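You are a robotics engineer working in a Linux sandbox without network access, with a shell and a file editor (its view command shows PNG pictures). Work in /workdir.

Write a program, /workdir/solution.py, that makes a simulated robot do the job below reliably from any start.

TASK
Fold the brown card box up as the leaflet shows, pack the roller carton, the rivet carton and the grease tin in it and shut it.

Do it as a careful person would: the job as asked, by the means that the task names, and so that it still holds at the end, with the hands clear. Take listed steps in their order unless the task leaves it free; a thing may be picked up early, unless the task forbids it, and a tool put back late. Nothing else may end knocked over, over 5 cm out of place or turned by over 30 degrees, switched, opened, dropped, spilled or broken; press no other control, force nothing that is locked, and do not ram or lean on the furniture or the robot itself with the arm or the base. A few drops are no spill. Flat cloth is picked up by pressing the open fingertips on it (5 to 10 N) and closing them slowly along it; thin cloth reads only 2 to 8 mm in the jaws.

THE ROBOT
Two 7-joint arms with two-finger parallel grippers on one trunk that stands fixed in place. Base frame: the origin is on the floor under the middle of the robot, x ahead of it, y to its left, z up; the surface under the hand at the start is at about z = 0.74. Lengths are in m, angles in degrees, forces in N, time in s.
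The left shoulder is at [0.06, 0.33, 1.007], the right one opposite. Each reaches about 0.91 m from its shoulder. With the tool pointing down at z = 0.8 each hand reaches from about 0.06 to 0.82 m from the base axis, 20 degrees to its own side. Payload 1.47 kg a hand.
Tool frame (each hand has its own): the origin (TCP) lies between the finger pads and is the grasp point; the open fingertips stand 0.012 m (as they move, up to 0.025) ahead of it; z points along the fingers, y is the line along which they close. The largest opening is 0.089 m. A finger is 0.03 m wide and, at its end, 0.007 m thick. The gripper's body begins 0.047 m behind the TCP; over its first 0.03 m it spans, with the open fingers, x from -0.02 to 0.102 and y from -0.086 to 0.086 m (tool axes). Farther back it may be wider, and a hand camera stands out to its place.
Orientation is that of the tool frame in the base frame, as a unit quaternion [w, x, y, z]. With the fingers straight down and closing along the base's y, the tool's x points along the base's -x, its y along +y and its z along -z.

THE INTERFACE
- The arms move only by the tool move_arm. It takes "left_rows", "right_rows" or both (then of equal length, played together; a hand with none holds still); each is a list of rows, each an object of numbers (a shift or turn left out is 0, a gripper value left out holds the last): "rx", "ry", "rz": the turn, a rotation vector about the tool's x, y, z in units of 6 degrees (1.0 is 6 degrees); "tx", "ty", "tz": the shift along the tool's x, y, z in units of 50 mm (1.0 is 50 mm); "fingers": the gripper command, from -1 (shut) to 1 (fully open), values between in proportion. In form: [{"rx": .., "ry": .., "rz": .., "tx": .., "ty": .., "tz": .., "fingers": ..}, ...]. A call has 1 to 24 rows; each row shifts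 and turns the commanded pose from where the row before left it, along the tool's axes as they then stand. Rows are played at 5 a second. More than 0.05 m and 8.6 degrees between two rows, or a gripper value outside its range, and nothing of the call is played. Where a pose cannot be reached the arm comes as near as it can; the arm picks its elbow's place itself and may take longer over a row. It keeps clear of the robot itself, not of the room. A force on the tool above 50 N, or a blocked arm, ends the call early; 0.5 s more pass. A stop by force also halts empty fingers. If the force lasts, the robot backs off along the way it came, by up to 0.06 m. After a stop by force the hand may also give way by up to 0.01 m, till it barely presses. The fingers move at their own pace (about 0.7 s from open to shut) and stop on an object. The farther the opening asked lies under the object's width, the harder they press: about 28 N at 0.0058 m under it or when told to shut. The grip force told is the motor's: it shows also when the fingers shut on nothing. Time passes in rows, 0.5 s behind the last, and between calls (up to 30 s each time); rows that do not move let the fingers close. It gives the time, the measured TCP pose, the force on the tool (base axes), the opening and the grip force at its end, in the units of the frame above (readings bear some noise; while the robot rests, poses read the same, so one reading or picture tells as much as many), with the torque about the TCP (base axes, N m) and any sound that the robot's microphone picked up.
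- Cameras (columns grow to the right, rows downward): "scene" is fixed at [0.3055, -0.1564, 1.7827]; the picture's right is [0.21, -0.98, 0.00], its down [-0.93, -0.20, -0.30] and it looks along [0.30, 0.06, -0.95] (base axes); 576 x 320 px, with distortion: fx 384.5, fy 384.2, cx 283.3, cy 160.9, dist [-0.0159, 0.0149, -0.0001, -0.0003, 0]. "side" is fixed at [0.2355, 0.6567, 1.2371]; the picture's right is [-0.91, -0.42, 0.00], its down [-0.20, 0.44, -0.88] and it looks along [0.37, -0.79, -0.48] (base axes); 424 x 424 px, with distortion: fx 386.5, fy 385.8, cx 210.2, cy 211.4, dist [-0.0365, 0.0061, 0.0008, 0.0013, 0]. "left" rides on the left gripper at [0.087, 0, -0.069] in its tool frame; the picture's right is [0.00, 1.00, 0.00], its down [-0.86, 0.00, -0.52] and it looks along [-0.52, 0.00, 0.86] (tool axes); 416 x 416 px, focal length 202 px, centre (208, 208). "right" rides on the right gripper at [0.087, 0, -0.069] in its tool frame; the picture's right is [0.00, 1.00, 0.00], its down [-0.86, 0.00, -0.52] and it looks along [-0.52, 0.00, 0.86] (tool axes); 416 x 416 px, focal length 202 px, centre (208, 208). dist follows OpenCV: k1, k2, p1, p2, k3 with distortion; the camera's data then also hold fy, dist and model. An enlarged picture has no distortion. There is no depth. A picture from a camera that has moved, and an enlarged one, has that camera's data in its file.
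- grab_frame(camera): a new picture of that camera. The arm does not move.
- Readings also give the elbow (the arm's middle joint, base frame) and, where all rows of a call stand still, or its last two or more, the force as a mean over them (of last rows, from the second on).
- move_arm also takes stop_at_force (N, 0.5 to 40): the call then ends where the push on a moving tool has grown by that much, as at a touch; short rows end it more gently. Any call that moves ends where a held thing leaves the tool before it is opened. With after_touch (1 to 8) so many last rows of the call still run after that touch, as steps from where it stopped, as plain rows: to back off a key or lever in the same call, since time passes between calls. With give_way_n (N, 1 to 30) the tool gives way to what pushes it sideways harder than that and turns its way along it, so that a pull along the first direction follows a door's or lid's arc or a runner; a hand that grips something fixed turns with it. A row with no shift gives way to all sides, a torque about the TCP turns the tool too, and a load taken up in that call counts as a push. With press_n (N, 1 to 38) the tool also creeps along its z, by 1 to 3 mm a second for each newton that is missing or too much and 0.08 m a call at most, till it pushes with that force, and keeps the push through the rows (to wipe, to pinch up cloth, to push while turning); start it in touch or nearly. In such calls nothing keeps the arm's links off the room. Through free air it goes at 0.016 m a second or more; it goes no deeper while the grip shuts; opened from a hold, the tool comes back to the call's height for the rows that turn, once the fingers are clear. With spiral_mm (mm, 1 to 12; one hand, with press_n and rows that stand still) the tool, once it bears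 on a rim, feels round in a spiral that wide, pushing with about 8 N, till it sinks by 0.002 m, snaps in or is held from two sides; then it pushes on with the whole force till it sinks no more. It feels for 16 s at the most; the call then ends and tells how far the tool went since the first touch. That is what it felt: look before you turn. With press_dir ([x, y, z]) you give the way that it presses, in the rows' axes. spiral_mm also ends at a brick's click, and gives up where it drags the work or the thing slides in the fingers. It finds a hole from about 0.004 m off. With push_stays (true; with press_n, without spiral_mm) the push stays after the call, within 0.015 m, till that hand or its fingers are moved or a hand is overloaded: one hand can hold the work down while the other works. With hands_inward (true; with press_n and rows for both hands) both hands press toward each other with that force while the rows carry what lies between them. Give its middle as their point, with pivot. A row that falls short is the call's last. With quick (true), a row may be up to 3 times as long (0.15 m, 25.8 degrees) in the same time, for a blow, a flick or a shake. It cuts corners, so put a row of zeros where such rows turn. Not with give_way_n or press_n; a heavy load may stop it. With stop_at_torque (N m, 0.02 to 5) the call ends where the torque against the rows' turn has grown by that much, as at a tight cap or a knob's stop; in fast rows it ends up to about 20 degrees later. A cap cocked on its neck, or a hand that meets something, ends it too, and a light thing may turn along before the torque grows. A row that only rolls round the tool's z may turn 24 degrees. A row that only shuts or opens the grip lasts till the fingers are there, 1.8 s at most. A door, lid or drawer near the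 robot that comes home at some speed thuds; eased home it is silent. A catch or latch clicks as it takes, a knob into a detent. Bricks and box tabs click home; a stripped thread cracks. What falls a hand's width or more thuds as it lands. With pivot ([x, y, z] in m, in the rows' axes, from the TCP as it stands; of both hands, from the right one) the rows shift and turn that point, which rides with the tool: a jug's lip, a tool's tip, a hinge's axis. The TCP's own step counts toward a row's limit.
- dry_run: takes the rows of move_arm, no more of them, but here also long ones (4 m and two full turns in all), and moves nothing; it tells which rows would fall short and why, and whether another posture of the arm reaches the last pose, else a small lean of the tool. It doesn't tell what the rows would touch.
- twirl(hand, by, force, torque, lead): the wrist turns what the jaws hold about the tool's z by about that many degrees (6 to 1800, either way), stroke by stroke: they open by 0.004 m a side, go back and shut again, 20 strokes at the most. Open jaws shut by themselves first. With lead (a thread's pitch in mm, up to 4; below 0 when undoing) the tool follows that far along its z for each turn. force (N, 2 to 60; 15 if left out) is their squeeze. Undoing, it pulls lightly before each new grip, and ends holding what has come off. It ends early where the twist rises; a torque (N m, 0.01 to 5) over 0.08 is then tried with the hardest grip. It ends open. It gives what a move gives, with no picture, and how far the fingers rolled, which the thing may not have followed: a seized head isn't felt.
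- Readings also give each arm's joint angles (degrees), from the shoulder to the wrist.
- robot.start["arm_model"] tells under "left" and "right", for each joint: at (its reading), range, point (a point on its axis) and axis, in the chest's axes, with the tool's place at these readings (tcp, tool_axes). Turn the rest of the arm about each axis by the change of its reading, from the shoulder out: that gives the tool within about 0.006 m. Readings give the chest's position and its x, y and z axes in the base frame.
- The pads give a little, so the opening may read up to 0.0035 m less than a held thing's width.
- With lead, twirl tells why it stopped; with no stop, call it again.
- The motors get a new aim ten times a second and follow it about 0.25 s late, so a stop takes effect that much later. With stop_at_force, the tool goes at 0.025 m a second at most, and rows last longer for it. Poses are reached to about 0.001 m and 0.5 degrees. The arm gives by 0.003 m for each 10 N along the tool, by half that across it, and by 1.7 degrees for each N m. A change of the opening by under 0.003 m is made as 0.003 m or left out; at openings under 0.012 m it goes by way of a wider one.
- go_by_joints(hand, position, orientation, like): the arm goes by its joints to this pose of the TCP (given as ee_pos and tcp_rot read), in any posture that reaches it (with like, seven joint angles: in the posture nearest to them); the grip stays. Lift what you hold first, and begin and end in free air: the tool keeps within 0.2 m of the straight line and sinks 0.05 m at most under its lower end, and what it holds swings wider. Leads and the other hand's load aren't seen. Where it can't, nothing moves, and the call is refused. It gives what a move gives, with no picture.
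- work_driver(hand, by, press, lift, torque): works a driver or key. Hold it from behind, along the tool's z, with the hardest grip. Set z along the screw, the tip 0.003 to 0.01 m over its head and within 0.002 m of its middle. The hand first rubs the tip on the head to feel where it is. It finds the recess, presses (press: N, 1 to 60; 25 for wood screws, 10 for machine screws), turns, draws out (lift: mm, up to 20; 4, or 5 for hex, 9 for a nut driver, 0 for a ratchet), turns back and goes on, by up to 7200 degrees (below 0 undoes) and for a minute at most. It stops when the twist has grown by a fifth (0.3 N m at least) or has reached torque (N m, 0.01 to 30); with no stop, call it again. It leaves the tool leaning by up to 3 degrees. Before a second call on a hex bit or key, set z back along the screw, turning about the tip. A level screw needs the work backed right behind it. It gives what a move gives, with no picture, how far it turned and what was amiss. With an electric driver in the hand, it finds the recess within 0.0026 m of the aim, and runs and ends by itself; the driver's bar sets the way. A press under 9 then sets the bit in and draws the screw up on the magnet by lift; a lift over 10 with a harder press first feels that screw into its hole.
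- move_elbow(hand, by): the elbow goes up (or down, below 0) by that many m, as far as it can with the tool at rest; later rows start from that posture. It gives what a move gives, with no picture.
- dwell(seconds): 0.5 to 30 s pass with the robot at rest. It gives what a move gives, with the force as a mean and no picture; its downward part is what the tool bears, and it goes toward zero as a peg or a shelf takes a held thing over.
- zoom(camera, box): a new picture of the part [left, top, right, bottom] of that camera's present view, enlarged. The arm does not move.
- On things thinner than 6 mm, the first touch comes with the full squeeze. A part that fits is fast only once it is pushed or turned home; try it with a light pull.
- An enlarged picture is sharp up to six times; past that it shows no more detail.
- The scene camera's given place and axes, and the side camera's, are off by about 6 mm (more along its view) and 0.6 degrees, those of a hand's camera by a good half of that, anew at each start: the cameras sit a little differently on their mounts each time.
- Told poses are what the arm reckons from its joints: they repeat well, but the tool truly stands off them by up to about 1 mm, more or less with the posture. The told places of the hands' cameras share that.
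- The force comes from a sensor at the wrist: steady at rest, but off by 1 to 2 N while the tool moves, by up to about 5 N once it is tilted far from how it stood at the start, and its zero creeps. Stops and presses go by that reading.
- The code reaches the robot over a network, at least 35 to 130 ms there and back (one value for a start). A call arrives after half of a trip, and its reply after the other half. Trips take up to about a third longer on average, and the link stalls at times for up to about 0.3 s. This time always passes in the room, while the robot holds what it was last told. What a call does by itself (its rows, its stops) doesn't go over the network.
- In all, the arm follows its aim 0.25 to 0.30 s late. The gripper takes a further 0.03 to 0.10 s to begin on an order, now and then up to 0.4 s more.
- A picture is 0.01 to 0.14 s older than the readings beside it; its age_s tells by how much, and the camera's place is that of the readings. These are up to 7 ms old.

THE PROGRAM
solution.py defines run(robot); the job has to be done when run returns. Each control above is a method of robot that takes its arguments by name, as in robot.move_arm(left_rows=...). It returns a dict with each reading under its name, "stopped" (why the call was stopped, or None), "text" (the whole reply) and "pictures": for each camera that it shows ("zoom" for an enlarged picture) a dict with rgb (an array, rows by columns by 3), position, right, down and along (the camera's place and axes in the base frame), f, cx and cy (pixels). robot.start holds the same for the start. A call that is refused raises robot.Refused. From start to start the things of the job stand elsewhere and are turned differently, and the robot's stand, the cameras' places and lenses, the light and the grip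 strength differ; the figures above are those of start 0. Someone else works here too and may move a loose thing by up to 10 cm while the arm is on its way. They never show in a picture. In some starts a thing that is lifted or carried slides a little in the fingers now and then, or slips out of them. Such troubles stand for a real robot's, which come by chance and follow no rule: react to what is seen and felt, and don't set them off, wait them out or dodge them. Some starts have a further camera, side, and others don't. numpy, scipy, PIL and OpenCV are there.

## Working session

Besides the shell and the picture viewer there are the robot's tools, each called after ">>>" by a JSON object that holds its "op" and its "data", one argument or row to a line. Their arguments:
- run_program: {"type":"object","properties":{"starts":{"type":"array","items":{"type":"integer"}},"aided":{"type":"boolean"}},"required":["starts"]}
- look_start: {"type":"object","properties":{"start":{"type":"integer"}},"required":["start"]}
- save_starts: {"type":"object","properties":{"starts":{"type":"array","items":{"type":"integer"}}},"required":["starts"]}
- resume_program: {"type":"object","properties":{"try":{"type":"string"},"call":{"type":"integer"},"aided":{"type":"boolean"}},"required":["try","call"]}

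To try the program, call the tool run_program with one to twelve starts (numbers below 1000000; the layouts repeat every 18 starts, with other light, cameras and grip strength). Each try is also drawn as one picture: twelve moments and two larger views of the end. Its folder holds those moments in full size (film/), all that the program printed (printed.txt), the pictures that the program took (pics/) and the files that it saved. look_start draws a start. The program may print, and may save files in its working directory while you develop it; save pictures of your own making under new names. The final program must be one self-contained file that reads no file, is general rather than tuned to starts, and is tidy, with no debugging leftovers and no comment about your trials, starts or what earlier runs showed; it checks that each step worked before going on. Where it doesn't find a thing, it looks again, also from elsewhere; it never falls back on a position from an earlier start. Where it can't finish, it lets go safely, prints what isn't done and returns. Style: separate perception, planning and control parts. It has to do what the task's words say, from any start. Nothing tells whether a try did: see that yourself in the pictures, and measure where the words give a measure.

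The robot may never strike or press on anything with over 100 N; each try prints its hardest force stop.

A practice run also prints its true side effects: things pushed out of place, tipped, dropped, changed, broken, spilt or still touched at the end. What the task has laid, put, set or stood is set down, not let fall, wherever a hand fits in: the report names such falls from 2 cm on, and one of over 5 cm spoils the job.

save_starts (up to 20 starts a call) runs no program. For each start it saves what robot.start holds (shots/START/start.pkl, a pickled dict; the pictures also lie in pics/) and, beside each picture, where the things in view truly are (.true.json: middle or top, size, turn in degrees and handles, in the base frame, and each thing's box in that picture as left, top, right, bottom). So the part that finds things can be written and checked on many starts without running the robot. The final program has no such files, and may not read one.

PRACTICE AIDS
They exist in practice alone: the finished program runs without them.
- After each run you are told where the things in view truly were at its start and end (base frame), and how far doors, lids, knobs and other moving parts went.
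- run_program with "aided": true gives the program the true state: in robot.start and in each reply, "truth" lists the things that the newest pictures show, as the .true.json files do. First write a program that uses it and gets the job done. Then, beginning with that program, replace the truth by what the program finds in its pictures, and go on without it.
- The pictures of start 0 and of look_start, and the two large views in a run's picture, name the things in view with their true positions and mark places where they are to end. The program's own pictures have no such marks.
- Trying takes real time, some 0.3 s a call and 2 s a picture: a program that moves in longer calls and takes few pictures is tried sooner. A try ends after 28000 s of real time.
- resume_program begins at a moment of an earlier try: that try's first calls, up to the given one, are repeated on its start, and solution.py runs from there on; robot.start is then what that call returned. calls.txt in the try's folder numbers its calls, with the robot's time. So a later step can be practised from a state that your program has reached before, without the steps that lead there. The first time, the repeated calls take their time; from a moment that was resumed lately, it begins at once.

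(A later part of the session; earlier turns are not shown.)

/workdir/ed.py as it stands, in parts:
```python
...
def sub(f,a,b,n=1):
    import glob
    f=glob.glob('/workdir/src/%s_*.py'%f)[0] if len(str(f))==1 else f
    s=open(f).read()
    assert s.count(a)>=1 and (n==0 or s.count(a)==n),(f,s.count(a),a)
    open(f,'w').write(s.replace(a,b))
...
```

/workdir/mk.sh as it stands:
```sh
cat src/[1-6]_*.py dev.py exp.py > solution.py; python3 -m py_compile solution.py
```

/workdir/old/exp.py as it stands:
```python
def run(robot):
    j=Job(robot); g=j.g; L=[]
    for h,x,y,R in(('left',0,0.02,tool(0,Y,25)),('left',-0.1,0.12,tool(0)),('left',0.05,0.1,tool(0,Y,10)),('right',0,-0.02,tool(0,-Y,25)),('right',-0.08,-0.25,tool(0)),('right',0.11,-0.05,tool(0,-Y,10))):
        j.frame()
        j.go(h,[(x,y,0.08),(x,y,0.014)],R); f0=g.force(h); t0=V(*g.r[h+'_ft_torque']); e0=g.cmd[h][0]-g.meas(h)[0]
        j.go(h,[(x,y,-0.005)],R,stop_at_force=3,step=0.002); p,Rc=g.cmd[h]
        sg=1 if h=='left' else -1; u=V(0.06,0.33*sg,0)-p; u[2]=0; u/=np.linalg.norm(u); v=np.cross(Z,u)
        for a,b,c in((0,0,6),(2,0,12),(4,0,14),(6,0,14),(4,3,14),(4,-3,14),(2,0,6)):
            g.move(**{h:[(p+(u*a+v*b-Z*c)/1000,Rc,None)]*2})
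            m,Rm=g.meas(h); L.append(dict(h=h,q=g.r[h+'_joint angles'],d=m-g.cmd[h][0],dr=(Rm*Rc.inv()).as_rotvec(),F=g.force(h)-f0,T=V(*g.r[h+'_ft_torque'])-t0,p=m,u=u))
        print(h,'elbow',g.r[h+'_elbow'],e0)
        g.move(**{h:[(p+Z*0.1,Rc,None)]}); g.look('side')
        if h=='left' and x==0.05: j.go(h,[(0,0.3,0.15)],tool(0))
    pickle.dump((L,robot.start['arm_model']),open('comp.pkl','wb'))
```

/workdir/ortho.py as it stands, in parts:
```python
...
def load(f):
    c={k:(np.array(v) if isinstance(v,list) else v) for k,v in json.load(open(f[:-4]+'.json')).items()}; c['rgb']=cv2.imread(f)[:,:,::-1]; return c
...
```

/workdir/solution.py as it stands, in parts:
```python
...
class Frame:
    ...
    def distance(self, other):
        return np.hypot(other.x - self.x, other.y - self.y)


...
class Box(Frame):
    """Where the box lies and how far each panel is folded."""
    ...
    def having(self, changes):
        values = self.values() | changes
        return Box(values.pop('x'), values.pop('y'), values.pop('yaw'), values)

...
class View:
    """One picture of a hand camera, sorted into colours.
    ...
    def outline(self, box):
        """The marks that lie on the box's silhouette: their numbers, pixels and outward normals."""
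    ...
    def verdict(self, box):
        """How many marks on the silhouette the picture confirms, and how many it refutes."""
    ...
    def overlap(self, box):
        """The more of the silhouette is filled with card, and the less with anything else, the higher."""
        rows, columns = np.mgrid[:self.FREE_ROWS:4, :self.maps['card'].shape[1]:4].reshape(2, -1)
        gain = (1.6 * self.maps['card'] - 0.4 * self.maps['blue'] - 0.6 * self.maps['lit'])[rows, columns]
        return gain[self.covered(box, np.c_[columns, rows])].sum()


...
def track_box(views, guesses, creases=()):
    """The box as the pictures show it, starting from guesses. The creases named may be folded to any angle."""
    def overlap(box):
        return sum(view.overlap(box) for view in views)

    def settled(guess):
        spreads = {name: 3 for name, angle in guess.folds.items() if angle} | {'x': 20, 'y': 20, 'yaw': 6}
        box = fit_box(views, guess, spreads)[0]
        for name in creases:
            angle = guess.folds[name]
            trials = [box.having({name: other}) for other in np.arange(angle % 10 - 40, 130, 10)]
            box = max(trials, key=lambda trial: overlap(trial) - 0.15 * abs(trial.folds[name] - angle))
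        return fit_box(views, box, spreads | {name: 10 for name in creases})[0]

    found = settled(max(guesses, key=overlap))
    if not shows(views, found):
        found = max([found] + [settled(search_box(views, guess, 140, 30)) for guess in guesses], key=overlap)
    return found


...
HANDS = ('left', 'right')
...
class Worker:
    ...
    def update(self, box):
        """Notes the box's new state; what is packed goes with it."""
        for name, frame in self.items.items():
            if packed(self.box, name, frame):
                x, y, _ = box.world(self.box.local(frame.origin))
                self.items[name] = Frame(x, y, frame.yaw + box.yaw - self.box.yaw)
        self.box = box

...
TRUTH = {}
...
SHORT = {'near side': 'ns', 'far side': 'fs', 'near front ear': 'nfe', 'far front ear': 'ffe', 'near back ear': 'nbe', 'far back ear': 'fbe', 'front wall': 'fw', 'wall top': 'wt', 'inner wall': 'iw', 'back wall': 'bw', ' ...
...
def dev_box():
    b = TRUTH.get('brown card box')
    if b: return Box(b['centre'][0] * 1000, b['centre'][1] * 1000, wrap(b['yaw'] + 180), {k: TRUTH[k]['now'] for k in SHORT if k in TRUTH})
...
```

```bash
cd /workdir; sed -n 331,700p src/5_sk*; cat src/6_job*; cat dev.py final.py lg.sh res.py
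```

```text
    def lift(self, worker, first):
        arms, hand, out, axes = worker.arms, self.hand, self.out, worker.box.axes
        R = leant(self.turn(0), -out, 3)
        x, y, _ = self.edge + 14 * out
        worker.hover(hand, x, y, R)
        on_top = worker.touch_down(hand, x, y, R, 0, 4)
        self.pin(worker)
        if on_top:
            worker.bear(hand, 5 * Z + 2 * out)
        else:
            arms.shift(hand, 2 * Z)
        arms.shift(hand, -7 * axes @ out, step=3)
        arms.press(hand, [arms.aim[hand] + (None,)] * 4, -axes @ out, self.push)
        dev_log(worker, ' pre', hand, OTHER[hand])  #dev
        for begin, end in zip(self.stages, self.stages[1:]):
            p, aim = arms.aim[hand]
            angles = np.linspace(begin, end, min(24, int(np.radians(end - begin) * self.radius / 1.2) + 1) + 1)[1:]
            arc = [(p + self.radius * axes @ (spoke(out, angle) - spoke(out, begin)), aim, None) for angle in angles]
            arms.press(hand, arc, -axes @ spoke(out, 1.1 * begin), self.push)
            dev_log(worker, ' lift%d' % end, hand, OTHER[hand])  #dev
            if worker.felt(hand) @ spoke(out, end) < 0.3 * self.push:
                raise Trouble('the finger slipped off the edge')
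        arms.shift(hand, axes @ (0.7 * self.radius * out + 12 * Z), step=8)
        arms.wait(0.5)
        arms.sync(hand)

    def behind(self, angle, clear=0):
        depth = np.interp(angle, [90, 135], [25, 14])
        return behind(self.hinge + Panel.HALF * Z, self.out, angle, self.length, self.turn(angle), depth, clear)

    def sweep(self, worker, first, last):
        def pose(angle, clear=0, up=0):
            return pose_in(worker.box, self.behind(angle, clear) + up * Z, self.turn(angle))

        arms, hand = worker.arms, self.hand
        arms.move({hand: [pose(first, 8, 30), pose(first, 8)]}, step=20)
        arms.move({hand: [pose(angle) for angle in np.linspace(first + 8, last, int((last - first) / 7) + 1)]}, step=8)
        dev_log(worker, 'swept', hand)  #dev
        for _ in range(3):
            arms.wait(2)
            arms.shift(hand, 0.9 * np.clip(pose(last)[0] - arms.pose(hand)[0], -6, 6))
        arms.wait(6)
        dev_log(worker, ' held', hand)  #dev
        end = 0.4 * last
        arms.move({hand: [pose(angle) for angle in np.linspace(last, end, 7)[1:]] + [pose(end, 8), pose(end, 8, 70)]},
                  step=20)


class Side(Bend):
    def __init__(self, side, sx):
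        super().__init__(f'{side} side', (86.6 * sx, -25), 53, 14, 153, 91, 86)
        self.result |= {f'{side} front ear': -22, f'{side} back ear': -22}
        self.pinned = -12 * sx, -19, 25
        self.needs = Needs([(-12 * sx, 95)], [(139 * sx, -72), (50 * sx, -126)], block((90 * sx, 180 * sx), (-55, 5)),
                           [(210, -25)] if sx > 0 else [], None if sx > 0 else self.edge[:2].tolist())


class Wing(Bend):
    def __init__(self, side, sx):
        super().__init__(f'{side} wing', (82 * sx, -250), 44.5, 15, 163, 96, 90.5)
        self.pinned = -15 * sx, -244, 25
        self.needs = Needs([(-15 * sx, -130)], [(127 * sx, -297), (50 * sx, -351)],
                           block((90 * sx, 165 * sx), (-280, -220)),
                           [(196, -250)] if sx > 0 else [], None if sx > 0 else self.edge[:2].tolist())


class Flap(Bend):
    def __init__(self):
        super().__init__('flap', (0, -317.5), 45, 15, 130, 76, 68)
        self.pinned = 0, -200, 18
        self.needs = Needs([(0, -116)], [(0, -362), (0, -300)], block((-25, 25), (-395, -320)), [(0, -390)])


class WallTop(Bend):
    """The upper crease of the front wall is broken while that lies flat; a light push makes it give first."""

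    hand, stages = 'left', (0, 15, 30, 42, 58)

    def __init__(self):
        super().__init__('wall top', (0, 144.6), 56, 9, 160, 90, 78)
        self.edge, self.radius, self.pinned = vec(46, 204.5, 0), 62, (14, -40, 25)
        self.needs = Needs([(46, 205), (0, 110)], [(14, -154)], block((-25, 70), (150, 236)), [(46, 232)])


class Ears(Step):
    """A finger turns both ears at one end far into the box, while the other hand pins its floor."""

    def __init__(self, end, hand):
        self.name, self.hand, self.sy = f'fold the {end} ears', hand, SIGN[hand]
        self.result = {f'{side} {end} ear': 89 for side in ('far', 'near')}
        wrists = {hand: [(x, y * self.sy) for x in (125, -125) for y in (60, 190)], OTHER[hand]: [(0, -146 * self.sy)]}
        self.needs = Needs(**wrists, room=block((-155, 155), (30 * self.sy, 160 * self.sy)), spots=[(224, 130 * self.sy)])

    def done(self, worker):
        return all(worker.box.folds[ear] > 65 for ear in self.result)

    def do(self, worker):
        worker.hold(OTHER[self.hand], 0, -45 * self.sy, 22, 14)
        for ear, sx in zip(self.result, (1, -1)):
            if worker.box.folds[ear] < 75:
                self.turn_in(worker, sx, min(worker.box.folds[ear], -22) - 10)
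        if self.hand == 'right':
            for sx in (-1, 1):
                self.square(worker, sx)

    def turn_in(self, worker, sx, first, last=153):
        hand, sy, R = self.hand, self.sy, tool(X, self.sy * Y, 13)
        shape = R.apply(FINGERTIPS)

        def tip(angle, clear=0, up=0):
            along, outside = vec(-sx * sind(angle), sy * cosd(angle), 0), vec(sx * cosd(angle), sy * sind(angle), 0)
            contact = vec(86.6 * sx, 88.3 * sy, 7 + up - lowest(R)) + 44 * along + (Panel.HALF + clear) * outside
            return contact - shape[np.argmin(shape @ outside)] * [1, 1, 0]

        worker.hover(hand, *tip(first, 9)[:2], R, 85)
        worker.descend(hand, pose_in(worker.box, tip(first, 9), R), 50)
        worker.go(hand, [tip(angle) for angle in np.linspace(first, last, 21)], R, step=15)
        dev_log(worker, 'ear', hand)  #dev
        worker.arms.wait(6)
        worker.go(hand, [tip(angle) for angle in np.linspace(last, 80, 7)[1:]] + [tip(80, 6), tip(80, 6, 75)], R, step=20)
        dev_log(worker, 'rest')  #dev

    def square(self, worker, sx):
        """Pushes a side upright again, which the ears have drawn outward."""
        R = tool(Y)
        worker.hover(self.hand, 120 * sx, -50, R, 85)
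        worker.go(self.hand, [(120 * sx, -50, 35)], R, step=20)
        worker.go(self.hand, [(99.8 * sx, -50, 35)], R, step=6)
        worker.go(self.hand, [(112 * sx, -50, 35), (112 * sx, -50, 85)], R, step=15)
        dev_log(worker, 'squared')  #dev


class Crease(Step):
    """A hand pinches the upright panel at the end of a flat wall and swings the wall up, which breaks its crease."""

    def swing(self, worker, hand, pose, peak, rest):
        arms = worker.arms
        arms.travel(hand, *pose(0, 40, 75))
        arms.tare(hand)
        worker.glance(hand)
        self.pin(worker)
        if arms.move({hand: [pose(0, 40, 35), pose(0, 40)]}, step=5, stop_at_force=6):
            raise Trouble('the fingers met the card')
        try:
            arms.move({hand: [pose(0, width) for width in (30, 20, 10, 0, 0, 0)]})
            dev_log(worker, 'grip', hand)  #dev
            if not 1.5 < arms.width(hand) < 7:
                raise Trouble('the fingers did not get the card')
            arms.move({hand: [pose(angle, 0) for angle in np.linspace(0, peak, 13)[1:]]}, step=self.pace)
            dev_log(worker, 'swung', hand)  #dev
            arms.wait(4)
            arms.move({hand: [pose(angle, 0) for angle in np.linspace(peak, rest, 5)[1:]]}, step=1.5 * self.pace)
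            arms.move({hand: [pose(rest, width) for width in (15, 30, 40, 40)]})
        finally:
            arms.grip(hand, 40)
        arms.move({hand: [pose(rest, 40, 55)]}, step=20)


class FrontCrease(Crease):
    name, result, pace = 'crease the front wall', {'front wall': 24, 'wall top': 81}, 4
    needs = Needs([(0, 125), (0, -20)], [(14, -200)], block((-90, 90), (90, 175)))

    def done(self, worker):
        return worker.box.folds['front wall'] > 14

    def pin(self, worker):
        worker.hold('right', 14, -40, 25, 20)

    def do(self, worker):
        def pose(angle, width, back=0):
            R = tool(X, -Y, 4 + 0.55 * angle)
            return pose_in(worker.box, vec(0, 91.7, 1.5) + 53.5 * spoke(Y, angle) + R.apply(-Z) * (28 + back), R, width)

        self.swing(worker, 'left', pose, 48, 27)


class FrontWall(Step):
    """One finger raises the front wall, the other rolls the inner wall over the ears, and a pinch latches its tabs."""

    name, result = 'roll the front wall', {'front wall': 90, 'wall top': 84, 'inner wall': 96}
    needs = Needs([(0, 240), (0, 75)], [(14, -154)], block((-90, 90), (90, 185)))
    latched = False

    def done(self, worker):
        return self.latched and worker.box.folds['front wall'] > 80

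    def do(self, worker):
        arms, hand, R = worker.arms, 'left', tool(X, Y, 28)

        def pushing(angle, clear=0, up=0):
            finger = np.minimum(FINGERTIPS, [99, 0, 99])
            tip = behind(vec(0, 91.7, 1.5), Y, angle, 56, R, 15, clear, finger)
            return pose_in(worker.box, tip + up * Z, R, OPEN, -OPEN / 2)

        def jaws(lean, width, z):
            return pose_in(worker.box, (0, 93.9, z), tool(X, Y, lean), width, -width / 2)

        first = min(worker.box.folds['front wall'], 70) - 6
        arms.travel(hand, *pushing(first, 10, 95))
        arms.tare(hand)
        worker.glance(hand)
        worker.hold('right', 14, -40, 25, 24)
        worker.descend(hand, pushing(first, 10), 50)
        arms.move({hand: [pushing(angle) for angle in np.linspace(first + 7, 88.5, 8)]}, step=6)
        dev_log(worker, 'wall', hand)  #dev
        try:
            arms.move({hand: [jaws(28, width, 42) for width in (80, 70, 60, 52, 46, 42, 42)]}, step=5)
            arms.move({hand: [jaws(20, 42, 39), jaws(12, 42, 35), jaws(5, 41, 28), jaws(0, 38, 22)]}, step=5)
            dev_log(worker, 'upright', hand)  #dev
            arms.move({hand: [jaws(0, 34, 18), jaws(0, 30, 18), jaws(0, 30, 6)]}, step=5)
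            dev_log(worker, 'low', hand)  #dev
            for attempt in range(12):
                if attempt % 3 == 2:
                    arms.move({hand: [jaws(0, 30, 6)] * 2})
                arms.move({hand: [jaws(0, max(9, arms.width(hand) - 9), 6)[:2] + (0,)] * 5})
                dev_log(worker, 'pinch %.1f' % arms.reading['left_gripper_force'], hand)  #dev
                self.latched = arms.width(hand) < 11
                if self.latched:
                    break
                arms.wait(4)
        finally:
            arms.grip(hand, max(30, arms.width(hand)))


class Pack(Step):
    """The box is first put where it can be shut, so that it need not be moved with the items in it."""

    lookout, laid = {'opening': OPEN}, False
    needs = Needs([(-40, 133), (0, 210), (0, 0)], [(0, -465), (0, 0)], block((-120, 120), (-120, 120)),
                  [(-100, 90), (-100, -90)])

    def __init__(self, item):
        self.name, self.item = f'pack the {item}', item

    def done(self, worker):
        return self.laid and self.item in worker.items and packed(worker.box, self.item, worker.items[self.item])

    def do(self, worker):
        if self.item not in worker.items:
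            raise Trouble('it is not to be seen')
        known = worker.table, worker.box, worker.items
        grip, slack = plan_grip(self.item, *known)
        dev_print('grip', self.item, grip.hand, vec(grip.frame.yaw, grip.span, slack))  #dev
        if packed(worker.box, self.item, worker.items[self.item]) and slack < -4:
            self.laid = True
        elif slack < -10 and plan_grip(self.item, *known, lengthwise=True)[1] > slack + 5:
            worker.set_aside(self.item, worker.box, self.needs)
        else:
            worker.carry(self.item, grip, plan_berth(self.item, grip, *known), 3)
            self.laid = True


def pin_packed(worker):
    x, y, top = worker.floor_spot()
    worker.hold('left', x, y, 22, 9, top=top)


class BackCrease(Crease):
    name, result, pace = 'crease the back wall', {'back wall': 10}, 10
    needs = Needs([(-36, 133)], [(0, -374), (0, -50)], block((-85, 85), (-360, -90)), [(-88, 90), (-88, -90)])

    def done(self, worker):
        return worker.box.folds['back wall'] > 5

    def pin(self, worker):
        pin_packed(worker)

    def do(self, worker):
        def pose(angle, width, back=0):
            R = tool(X, Y, 0.85 * angle - 12)
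            return pose_in(worker.box, vec(0, -91.7, 1.5) + 225.8 * spoke(-Y, angle) + R.apply(-Z) * (18 + back), R, width)

        self.swing(worker, 'right', pose, 55, 16)


class Shut(Step):
    """The right finger swings the lid over; the left one backs the box, then tucks the flap in behind the front wall."""

    name, result, lookout = 'shut the lid', {'back wall': 88, 'lid': 92, 'flap': 88}, {'height': 290}
    needs = Needs([(-36, 133), (0, 205)], [(0, -459), (0, -50)], block((-45, 45), (-385, 135)), [(-88, 90), (-88, -90)])

    def done(self, worker):
        return worker.box.folds['back wall'] > 82 and worker.box.folds['back wall'] + worker.box.folds['lid'] > 176

    def do(self, worker):
        arms, box, R = worker.arms, worker.box, aslant('left', 22)

        def swing(*angles, **options):
            arms.move({'right': [lid_pose(box, angle) for angle in angles]}, **options)
            dev_log(worker, 'lid%d' % angles[-1], *HANDS)  #dev

        def guide(*points, **options):
            corner = R.apply(FINGERTIPS)[:, 1].min()
            worker.go('left', [(0, y - corner, z - lowest(R)) for y, z in points], R, **options)

        _, y, z = box.corners('lid')[1]
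        first = max(7, np.degrees(np.arctan2(z, -91.7 - y)) - 6)
        p, under, _ = lid_pose(box, first, 28)
        arms.travel('right', p + max(140 - p[2], 40) * Z, under, 0)
        arms.tare('right')
        worker.glance('right')
        pin_packed(worker)
        arms.move({'right': [lid_pose(box, first, 28), lid_pose(box, first)]}, step=20)
        swing(*np.linspace(first, 112, 13)[1:], step=12)
        arms.wait(4)
        worker.rise('left', 76)
        guide((104, 70), (104, 35), (94, 35), step=12)
        swing(120, 128, 136, 144, 152, 159, step=8)
        guide((101, 35), (101, 60), (77, 60), step=6)
        swing(163, 166, 169, step=4)
        guide((110, 62), (170, 110), step=12)
        swing(173, 177, 179, 181, 183, step=3, stop_at_force=6)
        arms.wait(12)
        arms.shift('right', 60 * Z, step=5)


# ---------------------------------------------------------------------------------------------------------------------
# The job
# ---------------------------------------------------------------------------------------------------------------------

ATTEMPTS = 5


def job_steps():
    return [Side('far', 1), Side('near', -1), Ears('front', 'left'), Ears('back', 'right'),
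            WallTop(), FrontCrease(), FrontWall(), Wing('far', 1), Wing('near', -1), Flap(),
            *map(Pack, ITEMS), BackCrease(), Shut()]


def carry_out(worker, step, coming):
    """Works on the step till the pictures show it done."""
    for _ in range(ATTEMPTS):
        if step.done(worker):
            return
        dev_step(worker, step)  #dev
        try:
            worker.make_room(coming)
            step.do(worker)
        except Trouble as trouble:
            print(f'{step.name}: {trouble}')
            dev_print('TROUBLE', trouble)  #dev
        worker.watch([worker.box.having(step.result)], step.result, **step.lookout)
    if not step.done(worker):
        raise Trouble(f'{ATTEMPTS} attempts failed')


def run(robot):
    worker, steps = Worker(robot), job_steps()
    try:
        if not dev_resume(worker, steps):  #dev
            worker.survey()
        while steps:
            carry_out(worker, steps[0], [step.needs for step in steps])
            steps.pop(0)
        print('The box is folded, packed and shut.')
    except Trouble as trouble:
        print(f'Stopped: {trouble}. Not done: {", ".join(step.name for step in steps)}.')
        worker.withdraw()
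import pickle as _pickle
np.set_printoptions(precision=1, suppress=True, linewidth=200)
TRUTH = {}
NAMES = {'right side': 'near side', 'left side': 'far side', 'right front ear': 'near front ear', 'left front ear': 'far front ear', 'right back ear': 'near back ear', 'left back ear': 'far back ear', 'lid flap': 'flap', 'right lid wing': 'near wing', 'left lid wing': 'far wing'}
SHORT = {'near side': 'ns', 'far side': 'fs', 'near front ear': 'nfe', 'far front ear': 'ffe', 'near back ear': 'nbe', 'far back ear': 'fbe', 'front wall': 'fw', 'wall top': 'wt', 'inner wall': 'iw', 'back wall': 'bw', 'lid': 'lid', 'flap': 'flap', 'near wing': 'nw', 'far wing': 'fwg'}
def dev_truth(r):
    t = r.get('truth')
    if t is None: return
    if isinstance(t, dict): t = t.get('things', [])
    seen = []
    for x in t:
        k = x['name'].replace('brown card box ', ''); k = NAMES.get(k, k); TRUTH[k] = x; seen.append(k)
    TRUTH['seen'] = seen
def dev_note(a):
    r = a.reading; dev_truth(r)
    with open('joints.txt', 'a') as f: print('%6.1f' % r['time_s'], *['%s %s p%s' % (h[0], np.array(r[h + '_joint angles']).round(), (np.array(r[h + '_ee_pos']) * 1000).round()) for h in ('left', 'right')], r['right_elbow'], file=f)
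    extra = [l for l in r['text'].split('\n') if not l.startswith(('time_s', 'left_', 'right_', 'chest')) and not any(k in l for k in ('joints allow', 'as much as was asked', 'stops so far', 'hardest press'))]
    if extra: dev_print('   >>', r['time_s'], r['stopped'], ' | '.join(extra)[:200])
def dev_print(*a):
    with open('log.txt', 'a') as f: print(*a, file=f)
def dev_box():
    b = TRUTH.get('brown card box')
    if b: return Box(b['centre'][0] * 1000, b['centre'][1] * 1000, wrap(b['yaw'] + 180), {k: TRUTH[k]['now'] for k in SHORT if k in TRUTH})
def dev_text(b, only=SHORT):
    if b is None: return ''
    return '%.1f %.1f y%.1f ' % (*b.origin[:2], b.yaw) + ' '.join('%s%.0f' % (SHORT[k], b.folds[k]) for k in SHORT if k in only and abs(b.folds[k]) > 1.5)
def dev_log(j, tag, *hands):
    dev_print('%5.1f' % j.arms.reading['time_s'], tag, *['%s %s F%s w%.1f' % (h[0], j.box.local(j.arms.tip(h)), j.arms.force(h) @ j.box.axes, j.arms.width(h)) for h in hands], 'T', dev_text(dev_box(), TRUTH.get('seen', [])))
def dev_travel(a, hand, joints):
    d = np.array(a.reading[hand + '_joint angles']) - joints
    if abs(d).max() > 12: dev_print('   travel', hand, joints.round(), 'got', np.array(a.reading[hand + '_joint angles']).round())
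DUMPS = [0]; PICS = {}; RESUME = None; STOP_AFTER = None
def dev_dump(tag, **data):
    DUMPS[0] += 1
    with open('d%03d_%s.pkl' % (DUMPS[0], tag), 'wb') as f: _pickle.dump(dict(data, truth=dict(TRUTH)), f)
def dev_robot(robot):
    dev_truth(robot.start)
    if RESUME is None:
        PICS['start'] = {k: robot.start[k] for k in ('arm_model', 'chest axes', 'chest position')}
        return robot
    PICS['start'] = RESUME['start']
    return type('R', (), {'start': RESUME['start']})
def dev_look(w, hand, reply):
    dev_truth(reply); PICS[hand] = reply['pictures'][hand]
def dev_err(box):
    t = dev_box()
    if t is None: return dev_text(box)
    return 'E %.1f %.1f y%.1f ' % (box.x - t.x, box.y - t.y, wrap(box.yaw - t.yaw)) + ' '.join('%s%+.0f' % (SHORT[k], box.folds[k] - t.folds[k]) for k in SHORT if abs(box.folds[k] - t.folds[k]) > 2)
def dev_watch(w, views, guesses, creases):
    dev_dump('watch', pics={h: PICS[h] for h in HANDS}, mounts=w.mounts, box=w.box.values(), guesses=[g.values() for g in guesses], creases=list(creases))
    dev_print('%5.1f WATCH %d' % (w.arms.reading['time_s'], DUMPS[0]), dev_text(w.box), sum(v.verdict(w.box) for v in views), dev_err(w.box) if TRUTH else '')
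def dev_step(w, step):
    if STOP_AFTER == step.name: raise Trouble('dev stop')
    state = dict(start=PICS['start'], mounts=w.mounts, box=w.box.values(), table=w.table.__dict__, items={k: (f.x, f.y, f.yaw) for k, f in w.items.items()}, step=step.name, time=w.arms.reading['time_s'])
    with open('state_%04d.pkl' % w.arms.reading['time_s'], 'wb') as f: _pickle.dump(state, f)
    dev_print('%5.1f ==== %s' % (w.arms.reading['time_s'], step.name))
def dev_resume(w, steps):
    if RESUME is None: return False
    w.mounts = RESUME['mounts']; w.box = Box(0, 0, 0).having(RESUME['box']); w.table = Table.__new__(Table); w.table.__dict__.update(RESUME['table'])
    w.items = {k: Frame(*v) for k, v in RESUME['items'].items()}
    for h in HANDS: w.arms.calibrate(h, vec(*w.mounts[h][6:], 0))
    while steps[0].name != RESUME['step']: steps.pop(0)
    return True
# builds the final solution.py from src/ without dev lines
import glob,re
s=''.join(open(f).read() for f in sorted(glob.glob('src/[1-6]_*.py')))
s=s.replace("        if not dev_resume(worker, steps):  #dev\n            worker.survey()","        worker.survey()")
s=''.join(l for l in s.splitlines(True) if not l.rstrip().endswith('#dev'))
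assert 'dev_' not in s
open('solution.py','w').write(s); compile(s,'s','exec')
print(len(s.splitlines()),'lines; long:',[i+1 for i,l in enumerate(s.splitlines()) if len(l)>120])
# lg.sh RUN [from-time] [pattern]
grep -v "item 0" runs/$1/log.txt | sed -E 's/ (ns9[01]|fs9[01]|nfe(88|89|90|91)|ffe(88|89|90|91)|nbe(88|89|90|91)|fbe(88|89|90|91))//g; s/ w0\.0//g; s/\.0 / /g; s/  +/ /g; s/; the commanded pose.*//' | awk -v t=${2:-0} '($1+0)>=t{f=1} f' | grep -E "${3:-.}" | cut -c1-170
import sys,pickle,base64,glob,zlib
# res.py RUN TIME [stop step] -> exp.py, prints the call number
run,t=sys.argv[1],int(sys.argv[2])
st=pickle.load(open('runs/%s/state_%04d.pkl'%(run,t),'rb'))
calls=[l.split() for l in open('runs/%s/calls.txt'%run)]
c=[int(l[0]) for l in calls if l and l[0].isdigit() and float(l[1])<=st['time']+0.06][-1]
open('exp.py','w').write('import base64, zlib\nRESUME = _pickle.loads(zlib.decompress(base64.b64decode(%r)))\n'%base64.b64encode(zlib.compress(pickle.dumps(st))).decode()+('STOP_AFTER = %r\n'%sys.argv[3] if len(sys.argv)>3 else ''))
print(run,'call',c,st['step'],[' '.join(l) for l in calls if l and l[0] in (str(c),str(c+1))])
```

```bash
cd /workdir; ls runs | tail -20; sh lg.sh 053_start47 0 'TROUBLE|====|place|aside|grip |glance|>>|WATCH' | head -90; cat runs/053_start47/printed.txt | head
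```

```text
050_start19
050_start20
050_start21
050_start22
050_start24
050_start41
051_start25
051_start26
051_start27
051_start28
051_start30
051_start38
052_start32
052_start33
052_start34
052_start35
052_start37
052_start59
053_start36
053_start47
 29.1 ==== fold the far side
place -49 [534.4 -7.7] [20, 20, 20, 20, 20, 20, 20, 20, 8, 20, -30, -30, -30, -18, -18] ['rivet carton']
aside rivet carton left [54. 40. 25.8]
TROUBLE something is in the way
 55.2 WATCH 1 638.5 -127.7 y2.7 [414. 0.] E -0.5 0.3 y-0.3 
 55.2 ==== fold the far side
place -49 [534.4 -7.7] [20, 20, 20, 20, 20, 20, 20, 20, 8, 20, -30, -30, -30, -18, -18] ['rivet carton']
aside rivet carton left [54. 40. 26.6]
TROUBLE the rivet carton has been moved
 69.7 WATCH 2 638.5 -127.8 y2.7 [414. 0.] E -0.5 0.2 y-0.3 
 69.7 ==== fold the far side
place -49 [534.4 -7.7] [20, 20, 20, 20, 20, 20, 20, 20, 8, 20, -30, -30, -30, -18, -18] ['rivet carton']
aside rivet carton left [64. 40. 24.3]
 83 grip l [ -8.6 272.7 3.4] F[-0.1 0. 0.2] w40 T 639 -128 y3 
100.6 WATCH 3 638.5 -127.7 y2.7 [414. 0.] E -0.5 0.3 y-0.3 
place -49 [534.4 -7.7] [20, 20, 20, 20, 20, 20, 20, 20, 8, 20, -30, -30, -30, -18, -18] []
129.4 WATCH 8 575.5 -49.6 y0.5 [407. 5.] E -0.5 -0.6 y-0.5 
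place -3 [530.4 -13.7] [16, 16, 16, 16, 16, 16, 16, 16, 7, 16, -34, -34, -34, -22, -22] []
154.6 WATCH 13 534.1 -13.3 y-0.8 [404. 3.] E -0.9 -0.3 y0.2 
place 16 None None []
223.5 WATCH 18 534.1 -13.4 y-1.5 fs89 ffe-16 fbe-16 [394. 4.] E -0.9 -0.4 y-0.5 
223.5 ==== fold the near side
place 13 None None []
292.2 WATCH 23 534.9 -12.7 y-0.8 ns88 fs89 nfe-13 ffe-16 nbe-12 fbe-15 [387. 7.] E -0.1 0.3 y0.2 
292.2 ==== fold the front ears
place 17 None None []
356.6 WATCH 26 534.9 -13 y-0.8 ns84 fs84 nbe-12 fbe-16 [402. 7.] E -0.1 -0 y0.2 ffe+2
356.6 ==== fold the back ears
place 17 None None []
436.4 WATCH 29 534.7 -12.3 y-0.8 ns89 fs89 [369. 1.] E -0.3 -0.3 y0.2 ffe+2
436.4 ==== fold the wall top
place 17 None None []
510.8 WATCH 34 533.5 -11.7 y-0.7 ns88 fs88 wt93 [342. 5.] E -0.5 0.3 y0.3 ffe+2
510.8 ==== crease the front wall
place 16 None None []
531.8 grip l [ -0. 143.9 29.3] F[-2.3 3. 2.7] w2.8 T 535 -12 y-1 ns88 fs88 wt94
557.5 WATCH 38 533.8 -12.2 y-0.5 ns88 fs89 fw24 wt81 [362. 7.] E -0.2 -0.2 y0.5 ffe+3
557.5 ==== roll the front wall
place 17 None None []
 >> 586.1 stopped in row 8 (left hand): the held thing left the tool
 >> 588.4 stopped in row 3 (left hand): the held thing left the tool
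 >> 603 None heard: click, click
615.2 WATCH 42 533.3 -18.5 y-0.5 fw129 wt84 iw96 [338. 3.] E -0.7 0.5 y0.5 fw+40 wt-2 iw+3
615.2 ==== fold the far wing
place 17 None None []
 glance [106. 28.] [104. 28.] E -0.9 1 y0.6 fw+40 wt-2 iw+3
684.4 WATCH 47 534.4 -18.8 y-0.6 fw130 wt84 iw96 fwg99 [328. 2.] E -0.6 0.2 y0.4 fw+41 wt-2 iw+3
684.4 ==== fold the near wing
place 1 None None []
753.7 WATCH 52 534.7 -19.6 y-0.3 fw131 wt84 iw96 nw96 fwg99 [302. 8.] E -0.3 -0.6 y-0.3 fw+42 wt-3 iw+4
753.7 ==== fold the flap
place 19 None None []
824 WATCH 57 534.7 -20.4 y-0.4 fw132 wt84 iw96 flap79 nw96 fwg99 [295. 9.] E -0.3 -0.4 y-0.4 fw+42 wt-3 iw+4
824 ==== pack the roller carton
place -30 [586.4 -19.7] [22, 22, 22, 34, 34] []
852.7 WATCH 62 583.1 -21.2 y1.5 fw133 wt84 iw96 flap79 nw96 fwg99 [299. 0.] E -0.9 -0.2 y0.5 fw+43 wt-3 iw+4
place 16 None None []
grip roller carton left [42. 50. 7.2]
864.5 grip l [168. 184.1 7.9] F[ 0.6 -0.2 0.4] w50 T 584 -21 y1 fw90 wt87 iw92 flap78 nw96 fwg98
885.7 WATCH 63 583.4 -21 y1.5 nfe87 ffe87 fw133 wt84 iw96 flap78 nw96 fwg99 [364. 21.] E -0.6 -0 y0.5 nfe-3 ffe-3 fw+44 wt-3 iw+4
885.7 ==== pack the rivet carton
place 17 None None []
grip rivet carton left [ 0. 40. 68.5]
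898.1 grip l [ 88.9 232.4 3.9] F[-0.4 0.1 0.1] w40 T 584 -21 y1 fw90 wt87 iw92 flap78 nw96 fwg98
916.4 WATCH 64 583.1 -21 y1.6 nfe86 ffe86 nbe87 fw134 wt84 iw96 flap78 nw97 fwg99 [354. 23.] E -0.9 0 y0.6 nfe-3 ffe-3 fw+44 wt-3 iw+4
916.4 ==== pack the grease tin
place 16 None None []
grip grease tin right [ 0. 50. 66.]
930.9 grip r [ -15.9 -538.2 4.5] F[0.1 0.1 0.1] w49.6 T 584 -21 y1 ns89 fw90 wt87 iw92 flap78 nw96 fwg98
956.2 WATCH 65 583 -21.2 y1.6 nfe86 ffe86 nbe87 fw134 wt84 iw96 flap79 nw96 fwg99 [357. 22.] E -1 -0.2 y0.6 nfe-3 ffe-4 nbe-2 fw+45 wt-3 iw+4
956.2 ==== crease the back wall
place 28 None None []
 glance [60. 18.] [62. 15.] E -4.4 0.1 y0.7 nfe-3 ffe-4 nbe-2 fw+45 wt-3 iw+4
980.6 grip r [ -0.2 -321.9 19.4] F[-0. -0.8 0.2] w2.8 T 584 -21 y1 ns89 fw90 wt87 iw92 flap78 nw96 fwg98
1005.8 WATCH 69 583.1 -20.6 y1.5 nfe87 ffe86 nbe87 fw135 wt84 iw96 bw16 flap79 nw97 fwg99 [287. 0.] E -0.9 0.4 y0.5 nfe-3 ffe-3 nbe-2 fw+46 wt-3 iw+4 flap+3
1005.8 ==== shut the lid
place 28 None None []
 glance [51. 19.] [53. 17.] E -0.5 0.9 y0.6 nfe-3 ffe-3 nbe-2 fw+46 wt-3 iw+4 flap+3
1074 WATCH 73 584.5 -22.7 y1.6 nfe87 ffe87 nbe87 fw136 wt84 iw96 bw87 lid92 flap88 nw97 fwg99 [287. 0.] E 0.5 0.3 y-0.4 nfe-2 ffe-2 nbe-3 fw+47 wt-3 iw+4
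fold the far side: something is in the way
fold the far side: the rivet carton has been moved
The box is folded, packed and shut.
```

```bash
cd /workdir; sed -n 1,60p runs/053_start47/log.txt | cut -c1-170; cat v/t3.py | head -30; cat v/moved.py
```

```text
survey E -0.6 0.3 y-0.3  [array([178.,   0.]), array([194.,   0.]), array([238.,   0.]), array([231.,   0.]), array([171.,   0.]), array([166.,   0.]), array([201.,   0.]
      item 0 1.60 80 [746.4 166.3  42. ]
      item 0 1.82 60 [563.4 146.3  54. ]
      item 0 1.52 50 [ 581.4 -559.7    0. ]
table 464.3554294508566 -595.681348282858 244.31865171714193 818.3554294508566
 29.1 ==== fold the far side
place -49.0 [534.4  -7.7] [20, 20, 20, 20, 20, 20, 20, 20, 8, 20, -30, -30, -30, -18, -18] ['rivet carton']
aside rivet carton left [54.  40.  25.8]
      item 0 1.84 60 [563.4 147.3  54. ]
TROUBLE something is in the way
 55.2 WATCH 1 638.5 -127.7 y2.7  [414.   0.] E -0.5 0.3 y-0.3 
      item 0 0.00 80 None
      item 0 0.84 80 [844.4  19.3   0. ]
      item 0 0.00 60 None
      item 0 0.85 60 [618.4 142.3  62. ]
      item 0 0.00 50 None
      item 0 0.73 50 [ 606.4 -470.7    0. ]
 55.2 ==== fold the far side
place -49.0 [534.4  -7.7] [20, 20, 20, 20, 20, 20, 20, 20, 8, 20, -30, -30, -30, -18, -18] ['rivet carton']
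aside rivet carton left [54.  40.  26.6]
      item 0 1.97 60 [617.4 144.3  64. ]
TROUBLE the rivet carton has been moved
 69.7 WATCH 2 638.5 -127.8 y2.7  [414.   0.] E -0.5 0.2 y-0.3 
      item 0 0.00 80 None
      item 0 0.84 80 [844.4  19.3   0. ]
      item 0 0.83 60 [618.4 143.3  64. ]
      item 0 0.00 50 None
      item 0 0.73 50 [ 606.4 -470.7    0. ]
 69.7 ==== fold the far side
place -49.0 [534.4  -7.7] [20, 20, 20, 20, 20, 20, 20, 20, 8, 20, -30, -30, -30, -18, -18] ['rivet carton']
aside rivet carton left [64.  40.  24.3]
      item 0 1.85 60 [617.4 144.3  64. ]
 83.0 grip l [ -8.6 272.7   3.4] F[-0.1  0.   0.2] w40.0 T 639.0 -128.0 y3.0 
 92.4 down l [ 41.5 341.1   3.8] F[-0.1  0.2 -0.3] w40.0 T 639.0 -128.0 y3.0 
100.6 WATCH 3 638.5 -127.7 y2.7  [414.   0.] E -0.5 0.3 y-0.3 
      item 0 0.00 80 None
      item 0 0.82 80 [844.4  20.3   2. ]
      item 0 0.00 60 None
      item 0 0.00 60 None
      item 0 0.00 50 None
      item 0 0.74 50 [ 606.4 -470.7    0. ]
place -49.0 [534.4  -7.7] [20, 20, 20, 20, 20, 20, 20, 20, 8, 20, -30, -30, -30, -18, -18] []
   touch left True z 2.6 want 3.0
   touch right True z 3.3 want 3.0
124.5 dragged l [-75.  175.2   4.5] F[ 2.2 -2.9  8.8] w0.0 r [ -89.7 -177.9    5.5] F[ 1.4 -2.3  7.8] w0.0 T 577.0 -50.0 y1.0 
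129.4 WATCH 8 575.5 -49.6 y0.5  [407.   5.] E -0.5 -0.6 y-0.5 
      item 0 1.64 80 [746.4 166.3  42. ]
      item 0 1.87 60 [665.4 212.3   0. ]
      item 0 0.00 50 None
      item 0 0.73 50 [ 625.4 -390.7    0. ]
place -3.0 [530.4 -13.7] [16, 16, 16, 16, 16, 16, 16, 16, 7, 16, -34, -34, -34, -22, -22] []
   touch left True z 2.8 want 3.0
   touch right True z 3.5 want 3.0
149.8 dragged l [-53.3 119.3   4.4] F[ 2.1 -1.8  8.6] w0.0 r [ -57.4 -234.9    5.4] F[ 2.8 -2.2  7.7] w0.0 T 536.0 -14.0 y-1.0 
154.6 WATCH 13 534.1 -13.3 y-0.8  [404.   3.] E -0.9 -0.3 y0.2 
      item 0 1.64 80 [746.4 166.3  42. ]
      item 0 1.93 60 [664.4 213.3   0. ]
      item 0 0.00 50 None
      item 0 0.00 50 None
place 16.0 None None []
import sys,glob,json,pickle; sys.path.insert(0,'.')
exec(open('solution.py').read())
from PIL import Image
def pic(f):
    d=json.load(open(f[:-4]+'.json')); d['rgb']=np.array(Image.open(f).convert('RGB')); return d
def norm(p):
    rgb=cv2.GaussianBlur(np.float32(p['rgb'][:340]),(0,0),.6)+4
    t=(rgb[...,2]>1.12*rgb[...,0])&(rgb[...,2]>70)
    return rgb*np.float32(View.TABLE_COLOUR/np.median(rgb[t],0))
if __name__=='__main__':
  tiles=[]
  sets=[]
  for f in sorted(glob.glob('runs/043*/d001_cal.pkl')):
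    D=pickle.load(open(f,'rb')); c=np.array(D['truth']['grease tin']['centre'])*1000
    sets+=[(p,c) for h,p in D['pics'] if h=='right'][1:3]
  sets+=[(pic('runs/044_start0/pics/%s_right.png'%k),vec(692,-465,0)) for k in (523,537,542)]
  for p,c in sets:
    v=View('right',p,np.zeros(8)); g=grid(vec(c[0],c[1],17),45,45,1.); px=np.float32(v.project(g)); n=norm(p)
    im=cv2.remap(n,px[...,0],px[...,1],cv2.INTER_LINEAR); tiles.append(np.uint8(np.clip(im,0,255))[...,::-1])
    inn=np.hypot(*(g-g[45,45])[...,:2].T)<18; q=im[inn]+1
    print(np.percentile(np.log(q[:,0]/q[:,1]),[10,50,90]).round(2).tolist(),np.percentile(np.log(q[:,1]/q[:,2]),[10,50,90]).round(2).tolist(),np.percentile(q[:,1],[10,50,90]))
  tiles+=[tiles[0]*0]*(20-len(tiles))
  cv2.imwrite('v/a.png',cv2.resize(np.vstack([np.hstack(tiles[:10]),np.hstack(tiles[10:])]),None,fx=1.6,fy=1.6))
  for k in ('517_right','529_left','502_left'):
    p=pic('runs/044_start0/pics/%s.png'%k); v=View('r',p,np.zeros(8)); q=norm(p)[cv2.erode(v.maps['card'],np.ones((3,3)))>.8]
    print('card',np.percentile(np.log(q[:,0]/q[:,1]),[1,10,50,90]).round(2).tolist(),np.percentile(np.log(q[:,1]/q[:,2]),[10,50,90,99]).round(2).tolist(),np.percentile(q[:,1],[10,50,90]))
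import sys; sys.path.insert(0,".")
import glob,pickle,sys,numpy as np,re
for d in sorted(sum([glob.glob('runs/%s*'%r) for r in sys.argv[1:]],[])):
    n=int(d.split('start')[1])%18
    from lay import things
    last={k:np.array(v['centre'][:2])*1000 for k,v in things(n).items() if k in('roller carton','rivet carton','grease tin')}
    out=[]
    for f in sorted(glob.glob(d+'/d*_watch.pkl')):
        T=pickle.load(open(f,'rb'))['truth']
        if 'brown card box' not in T: continue
        b=np.array(T['brown card box']['centre'][:2])*1000
        for k in last:
            if k in T:
                c=np.array(T[k]['centre'][:2])*1000
                if np.linalg.norm(c-last[k])>4 and np.linalg.norm(c-b)>90: out.append('%s %s %s'%(f[-13:-10],k[:3],(c-last[k]).round().astype(int).tolist()))
                last[k]=c
    print(d[5:],out,[l.split()[1] for l in open(d+'/log.txt') if l.startswith('aside')])
```

```bash
cd /workdir; sh mk.sh; cat > v/w1.py <<'E'
import sys,pickle; sys.path.insert(0,'.')
exec(open('solution.py').read())
D=pickle.load(open(sys.argv[1],'rb'))
box=Box(0,0,0).having(D['box'])
if len(sys.argv)>2: box=box.having(eval(sys.argv[2]))
t=[]
for h in HANDS:
    v=View(h,D['pics'][h],D['mounts'][h]); im=cv2.resize(D['pics'][h]['rgb'][...,::-1].copy(),None,fx=2,fy=2,interpolation=cv2.INTER_CUBIC)
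    _,px,n=v.outline(box)
    for p in px: cv2.circle(im,tuple(int(x) for x in (p+.5)*2),1,(0,255,0),-1)
    t.append(im[:700]); print(v.verdict(box),v.overlap(box))
cv2.imwrite('v/a.png',np.hstack(t))
E
python3 v/w1.py runs/053_start47/d042_watch.pkl; python3 v/w1.py runs/053_start47/d042_watch.pkl "{'front wall':90}"; grep -h WATCH runs/05[0-3]*/log.txt | grep -oE "[a-z]+[+-][0-9]+" | awk '{match($0,/[+-]/); v=substr($0,RSTART)+0; if (v>8||v<-8) print $0}' | sort | uniq -c | sort -rn | head -30
```

```text
[161.   2.] 607.61475
[177.   1.] 1612.8806
[127.   2.] 594.0692
[177.   1.] 1612.8806
     16 nbe-13
     16 fbe-14
     13 fbe-15
     12 ffe-16
     11 y-10
     11 fbe-16
     11 fbe-13
     10 ffe-14
     10 ffe-13
      9 y-12
      8 nfe-13
      7 y-9
      7 y-11
      7 nbe-12
      4 y-13
      4 nfe-21
      4 nfe-14
      4 nbe-19
      4 fbe-23
      4 fbe-19
      3 nbe-21
      3 nbe-18
      3 nbe-17
      3 nbe-14
      3 ffe-23
      3 ffe-18
      3 ffe-17
      3 ffe-15
      3 fbe-28
      3 fbe-18
```

View /workdir/v/a.png

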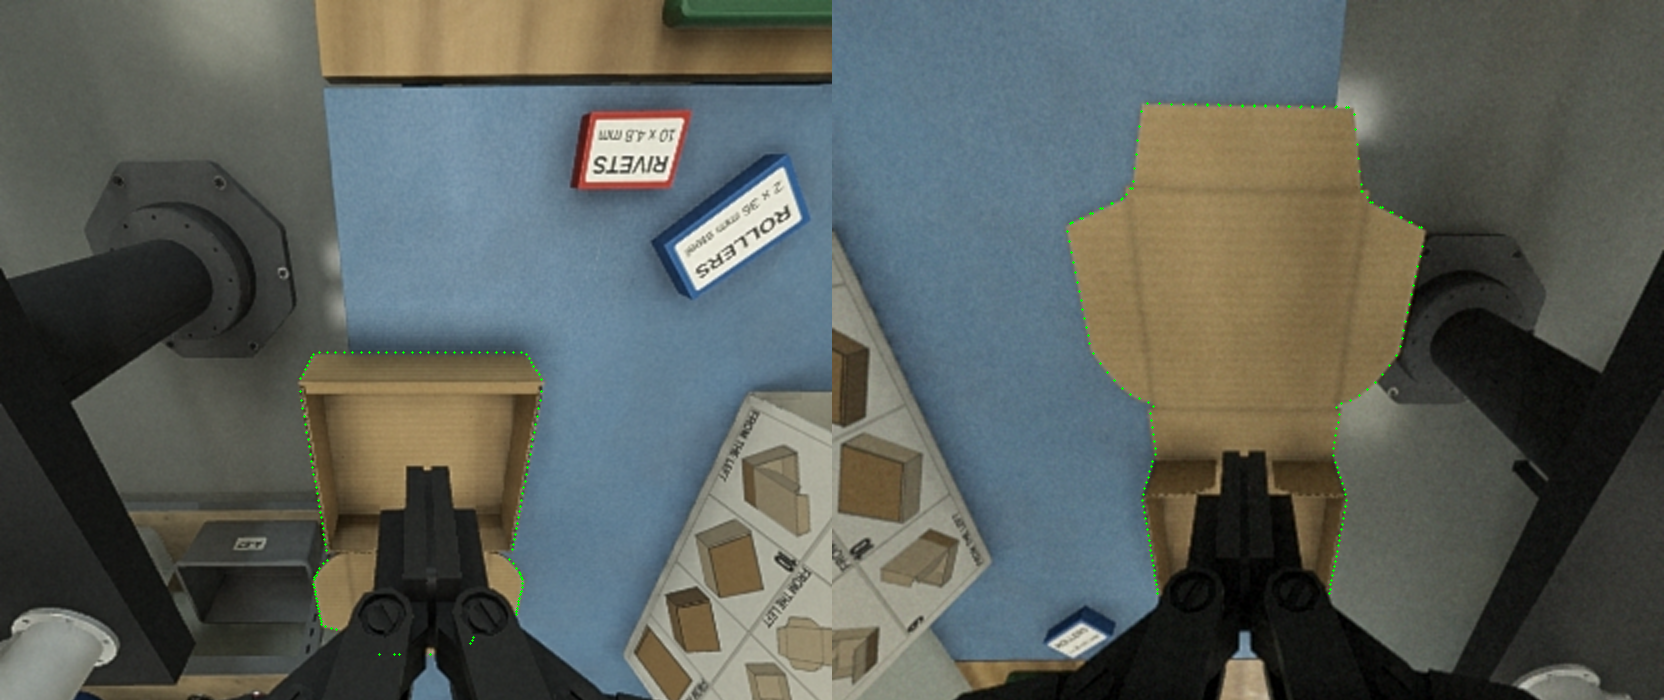

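```bash
cd /workdir; cat ed.py; python3 - <<'E'
from ed import *
sub(2,"""            angle = guess.folds[name]
            trials = [box.having({name: other}) for other in np.arange(angle % 10 - 40, 130, 10)]""","""            angle, most = guess.folds[name], max(other.folds[name] for other in guesses) + 15
            trials = [box.having({name: other}) for other in np.arange(angle % 10 - 60, most, 10)]""")
sub(2,"The creases named may be folded to any angle.","The creases named may be folded less than guessed.")
E
sh mk.sh; cat > v/w2.py <<'E'
import sys,pickle,glob; sys.path.insert(0,'.')
exec(open('solution.py').read())
from multiprocessing import Pool
def one(f):
    D=pickle.load(open(f,'rb'))
    if not D['creases']: return
    TRUTH.clear(); TRUTH.update(D['truth'])
    views=[View(h,D['pics'][h],D['mounts'][h]) for h in HANDS]
    g=[Box(0,0,0).having(v) for v in D['guesses']]
    prev=sorted(glob.glob(f.rsplit('/',1)[0]+'/d*_watch.pkl')); i=prev.index(f)
    if i: g.append(Box(0,0,0).having(pickle.load(open(prev[i-1],'rb'))['box']))
    b=track_box(views,g,D['creases']); t=dev_box()
    if t is None: return
    e={SHORT[k]:round(b.folds[k]-t.folds[k]) for k in D['creases'] if abs(b.folds[k]-t.folds[k])>5}
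    if e or b.distance(t)>2.5: return f,e,round(b.distance(t),1),{SHORT[k]:round(t.folds[k]) for k in D['creases']}
fs=sorted(sum([glob.glob('runs/%s*/d*_watch.pkl'%r) for r in sys.argv[1:]],[]))
with Pool(6) as p:
    for r in p.imap(one,fs):
        if r: print(*r)
print(len(fs))
E
nproc; time OMP_NUM_THREADS=1 python3 v/w2.py 051 052 053
```

```text
import sys
def sub(f,a,b,n=1):
    import glob
    f=glob.glob('/workdir/src/%s_*.py'%f)[0] if len(str(f))==1 else f
    s=open(f).read()
    assert s.count(a)>=1 and (n==0 or s.count(a)==n),(f,s.count(a),a)
    open(f,'w').write(s.replace(a,b))
def between(f,a,b,new):
    import glob
    f=glob.glob('/workdir/src/%s_*.py'%f)[0]
    s=open(f).read(); i=s.index(a); j=s.index(b,i) if b else len(s)
    open(f,'w').write(s[:i]+new+s[j:])
2
runs/051_start26/d002_watch.pkl {} 2.5 {'fs': 88, 'ffe': -15, 'fbe': -15}
runs/051_start26/d010_watch.pkl {} 2.6 {'fwg': 100}
runs/053_start36/d066_watch.pkl {'bw': 15} 0.7 {'bw': 88, 'lid': 93, 'flap': 87}
runs/053_start47/d001_watch.pkl {'fs': 51, 'ffe': -10, 'fbe': -8} 0.6 {'fs': 0, 'ffe': 0, 'fbe': 0}
254
real	0m30.755s
user	0m58.528s
sys	0m0.703s
```

```bash
cd /workdir; grep -h "WATCH" runs/053_start36/log.txt | tail -2 | cut -c1-220; for r in runs/05[12]*; do grep -h WATCH $r/log.txt | tail -1 | grep -oE "bw[0-9-]+ lid[0-9-]+ flap[0-9-]+|\[.*" | tr '\n' ' '; echo; done; python3 v/w1.py runs/053_start36/d066_watch.pkl
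```

```text
984.9 WATCH 62 583.5 65.9 y0.5 ns90 fs91 nfe91 ffe90 nbe90 fbe90 fw89 wt85 iw96 bw17 flap78 nw98 fwg98 [240.   0.] E -0.5 -1.1 y-0.5 flap+2
1054.0 WATCH 66 584.0 64.3 y0.5 ns91 fs91 nfe91 ffe90 nbe89 fbe90 fw90 wt85 iw96 bw103 lid92 flap88 nw98 fwg98 [231.   0.] E -0.0 -0.7 y-0.5 bw+15
bw87 lid92 flap88 [257.   0.] E 0.0 -1.4 y0.1 fbe-3 iw+2 
bw88 lid92 flap88 [246.   0.] E 0.3 1.9 y0.5 bw-3 
bw87 lid92 flap88 [240.   0.] E -0.6 -0.9 y0.4 nbe-2 bw-3 
bw88 lid92 flap88 [232.   0.] E -0.5 0.3 y0.4 wt-2 iw+4 
bw88 lid92 flap88 [251.   0.] E 0.5 0.9 y0.4 wt-3 iw+3 bw-2 
bw86 lid92 flap88 [208.   0.] E 0.8 0.9 y-0.1 ns+2 nfe+2 ffe+3 lid+2 
bw88 lid92 flap88 [247.   0.] E -0.6 1.8 y-0.0 fbe+3 
bw87 lid92 flap88 [252.   0.] E -0.2 -0.2 y-0.6 iw+2 nw+2 
bw87 lid92 flap88 [248.   0.] E -1.0 -0.0 y-0.3 fbe+2 iw+2 
bw87 lid92 flap88 [251.   0.] E 0.5 1.0 y0.4 nbe+3 fbe+2 iw+2 
bw88 lid92 flap88 [239.   0.] E 1.0 -0.1 y-0.3 iw+4 
bw87 lid92 flap88 [236.   0.] E -0.3 1.7 y-0.4 ns+2 wt-4 iw+5 
[111.   0.] 435.84885
[120.   0.] 194.56691
```

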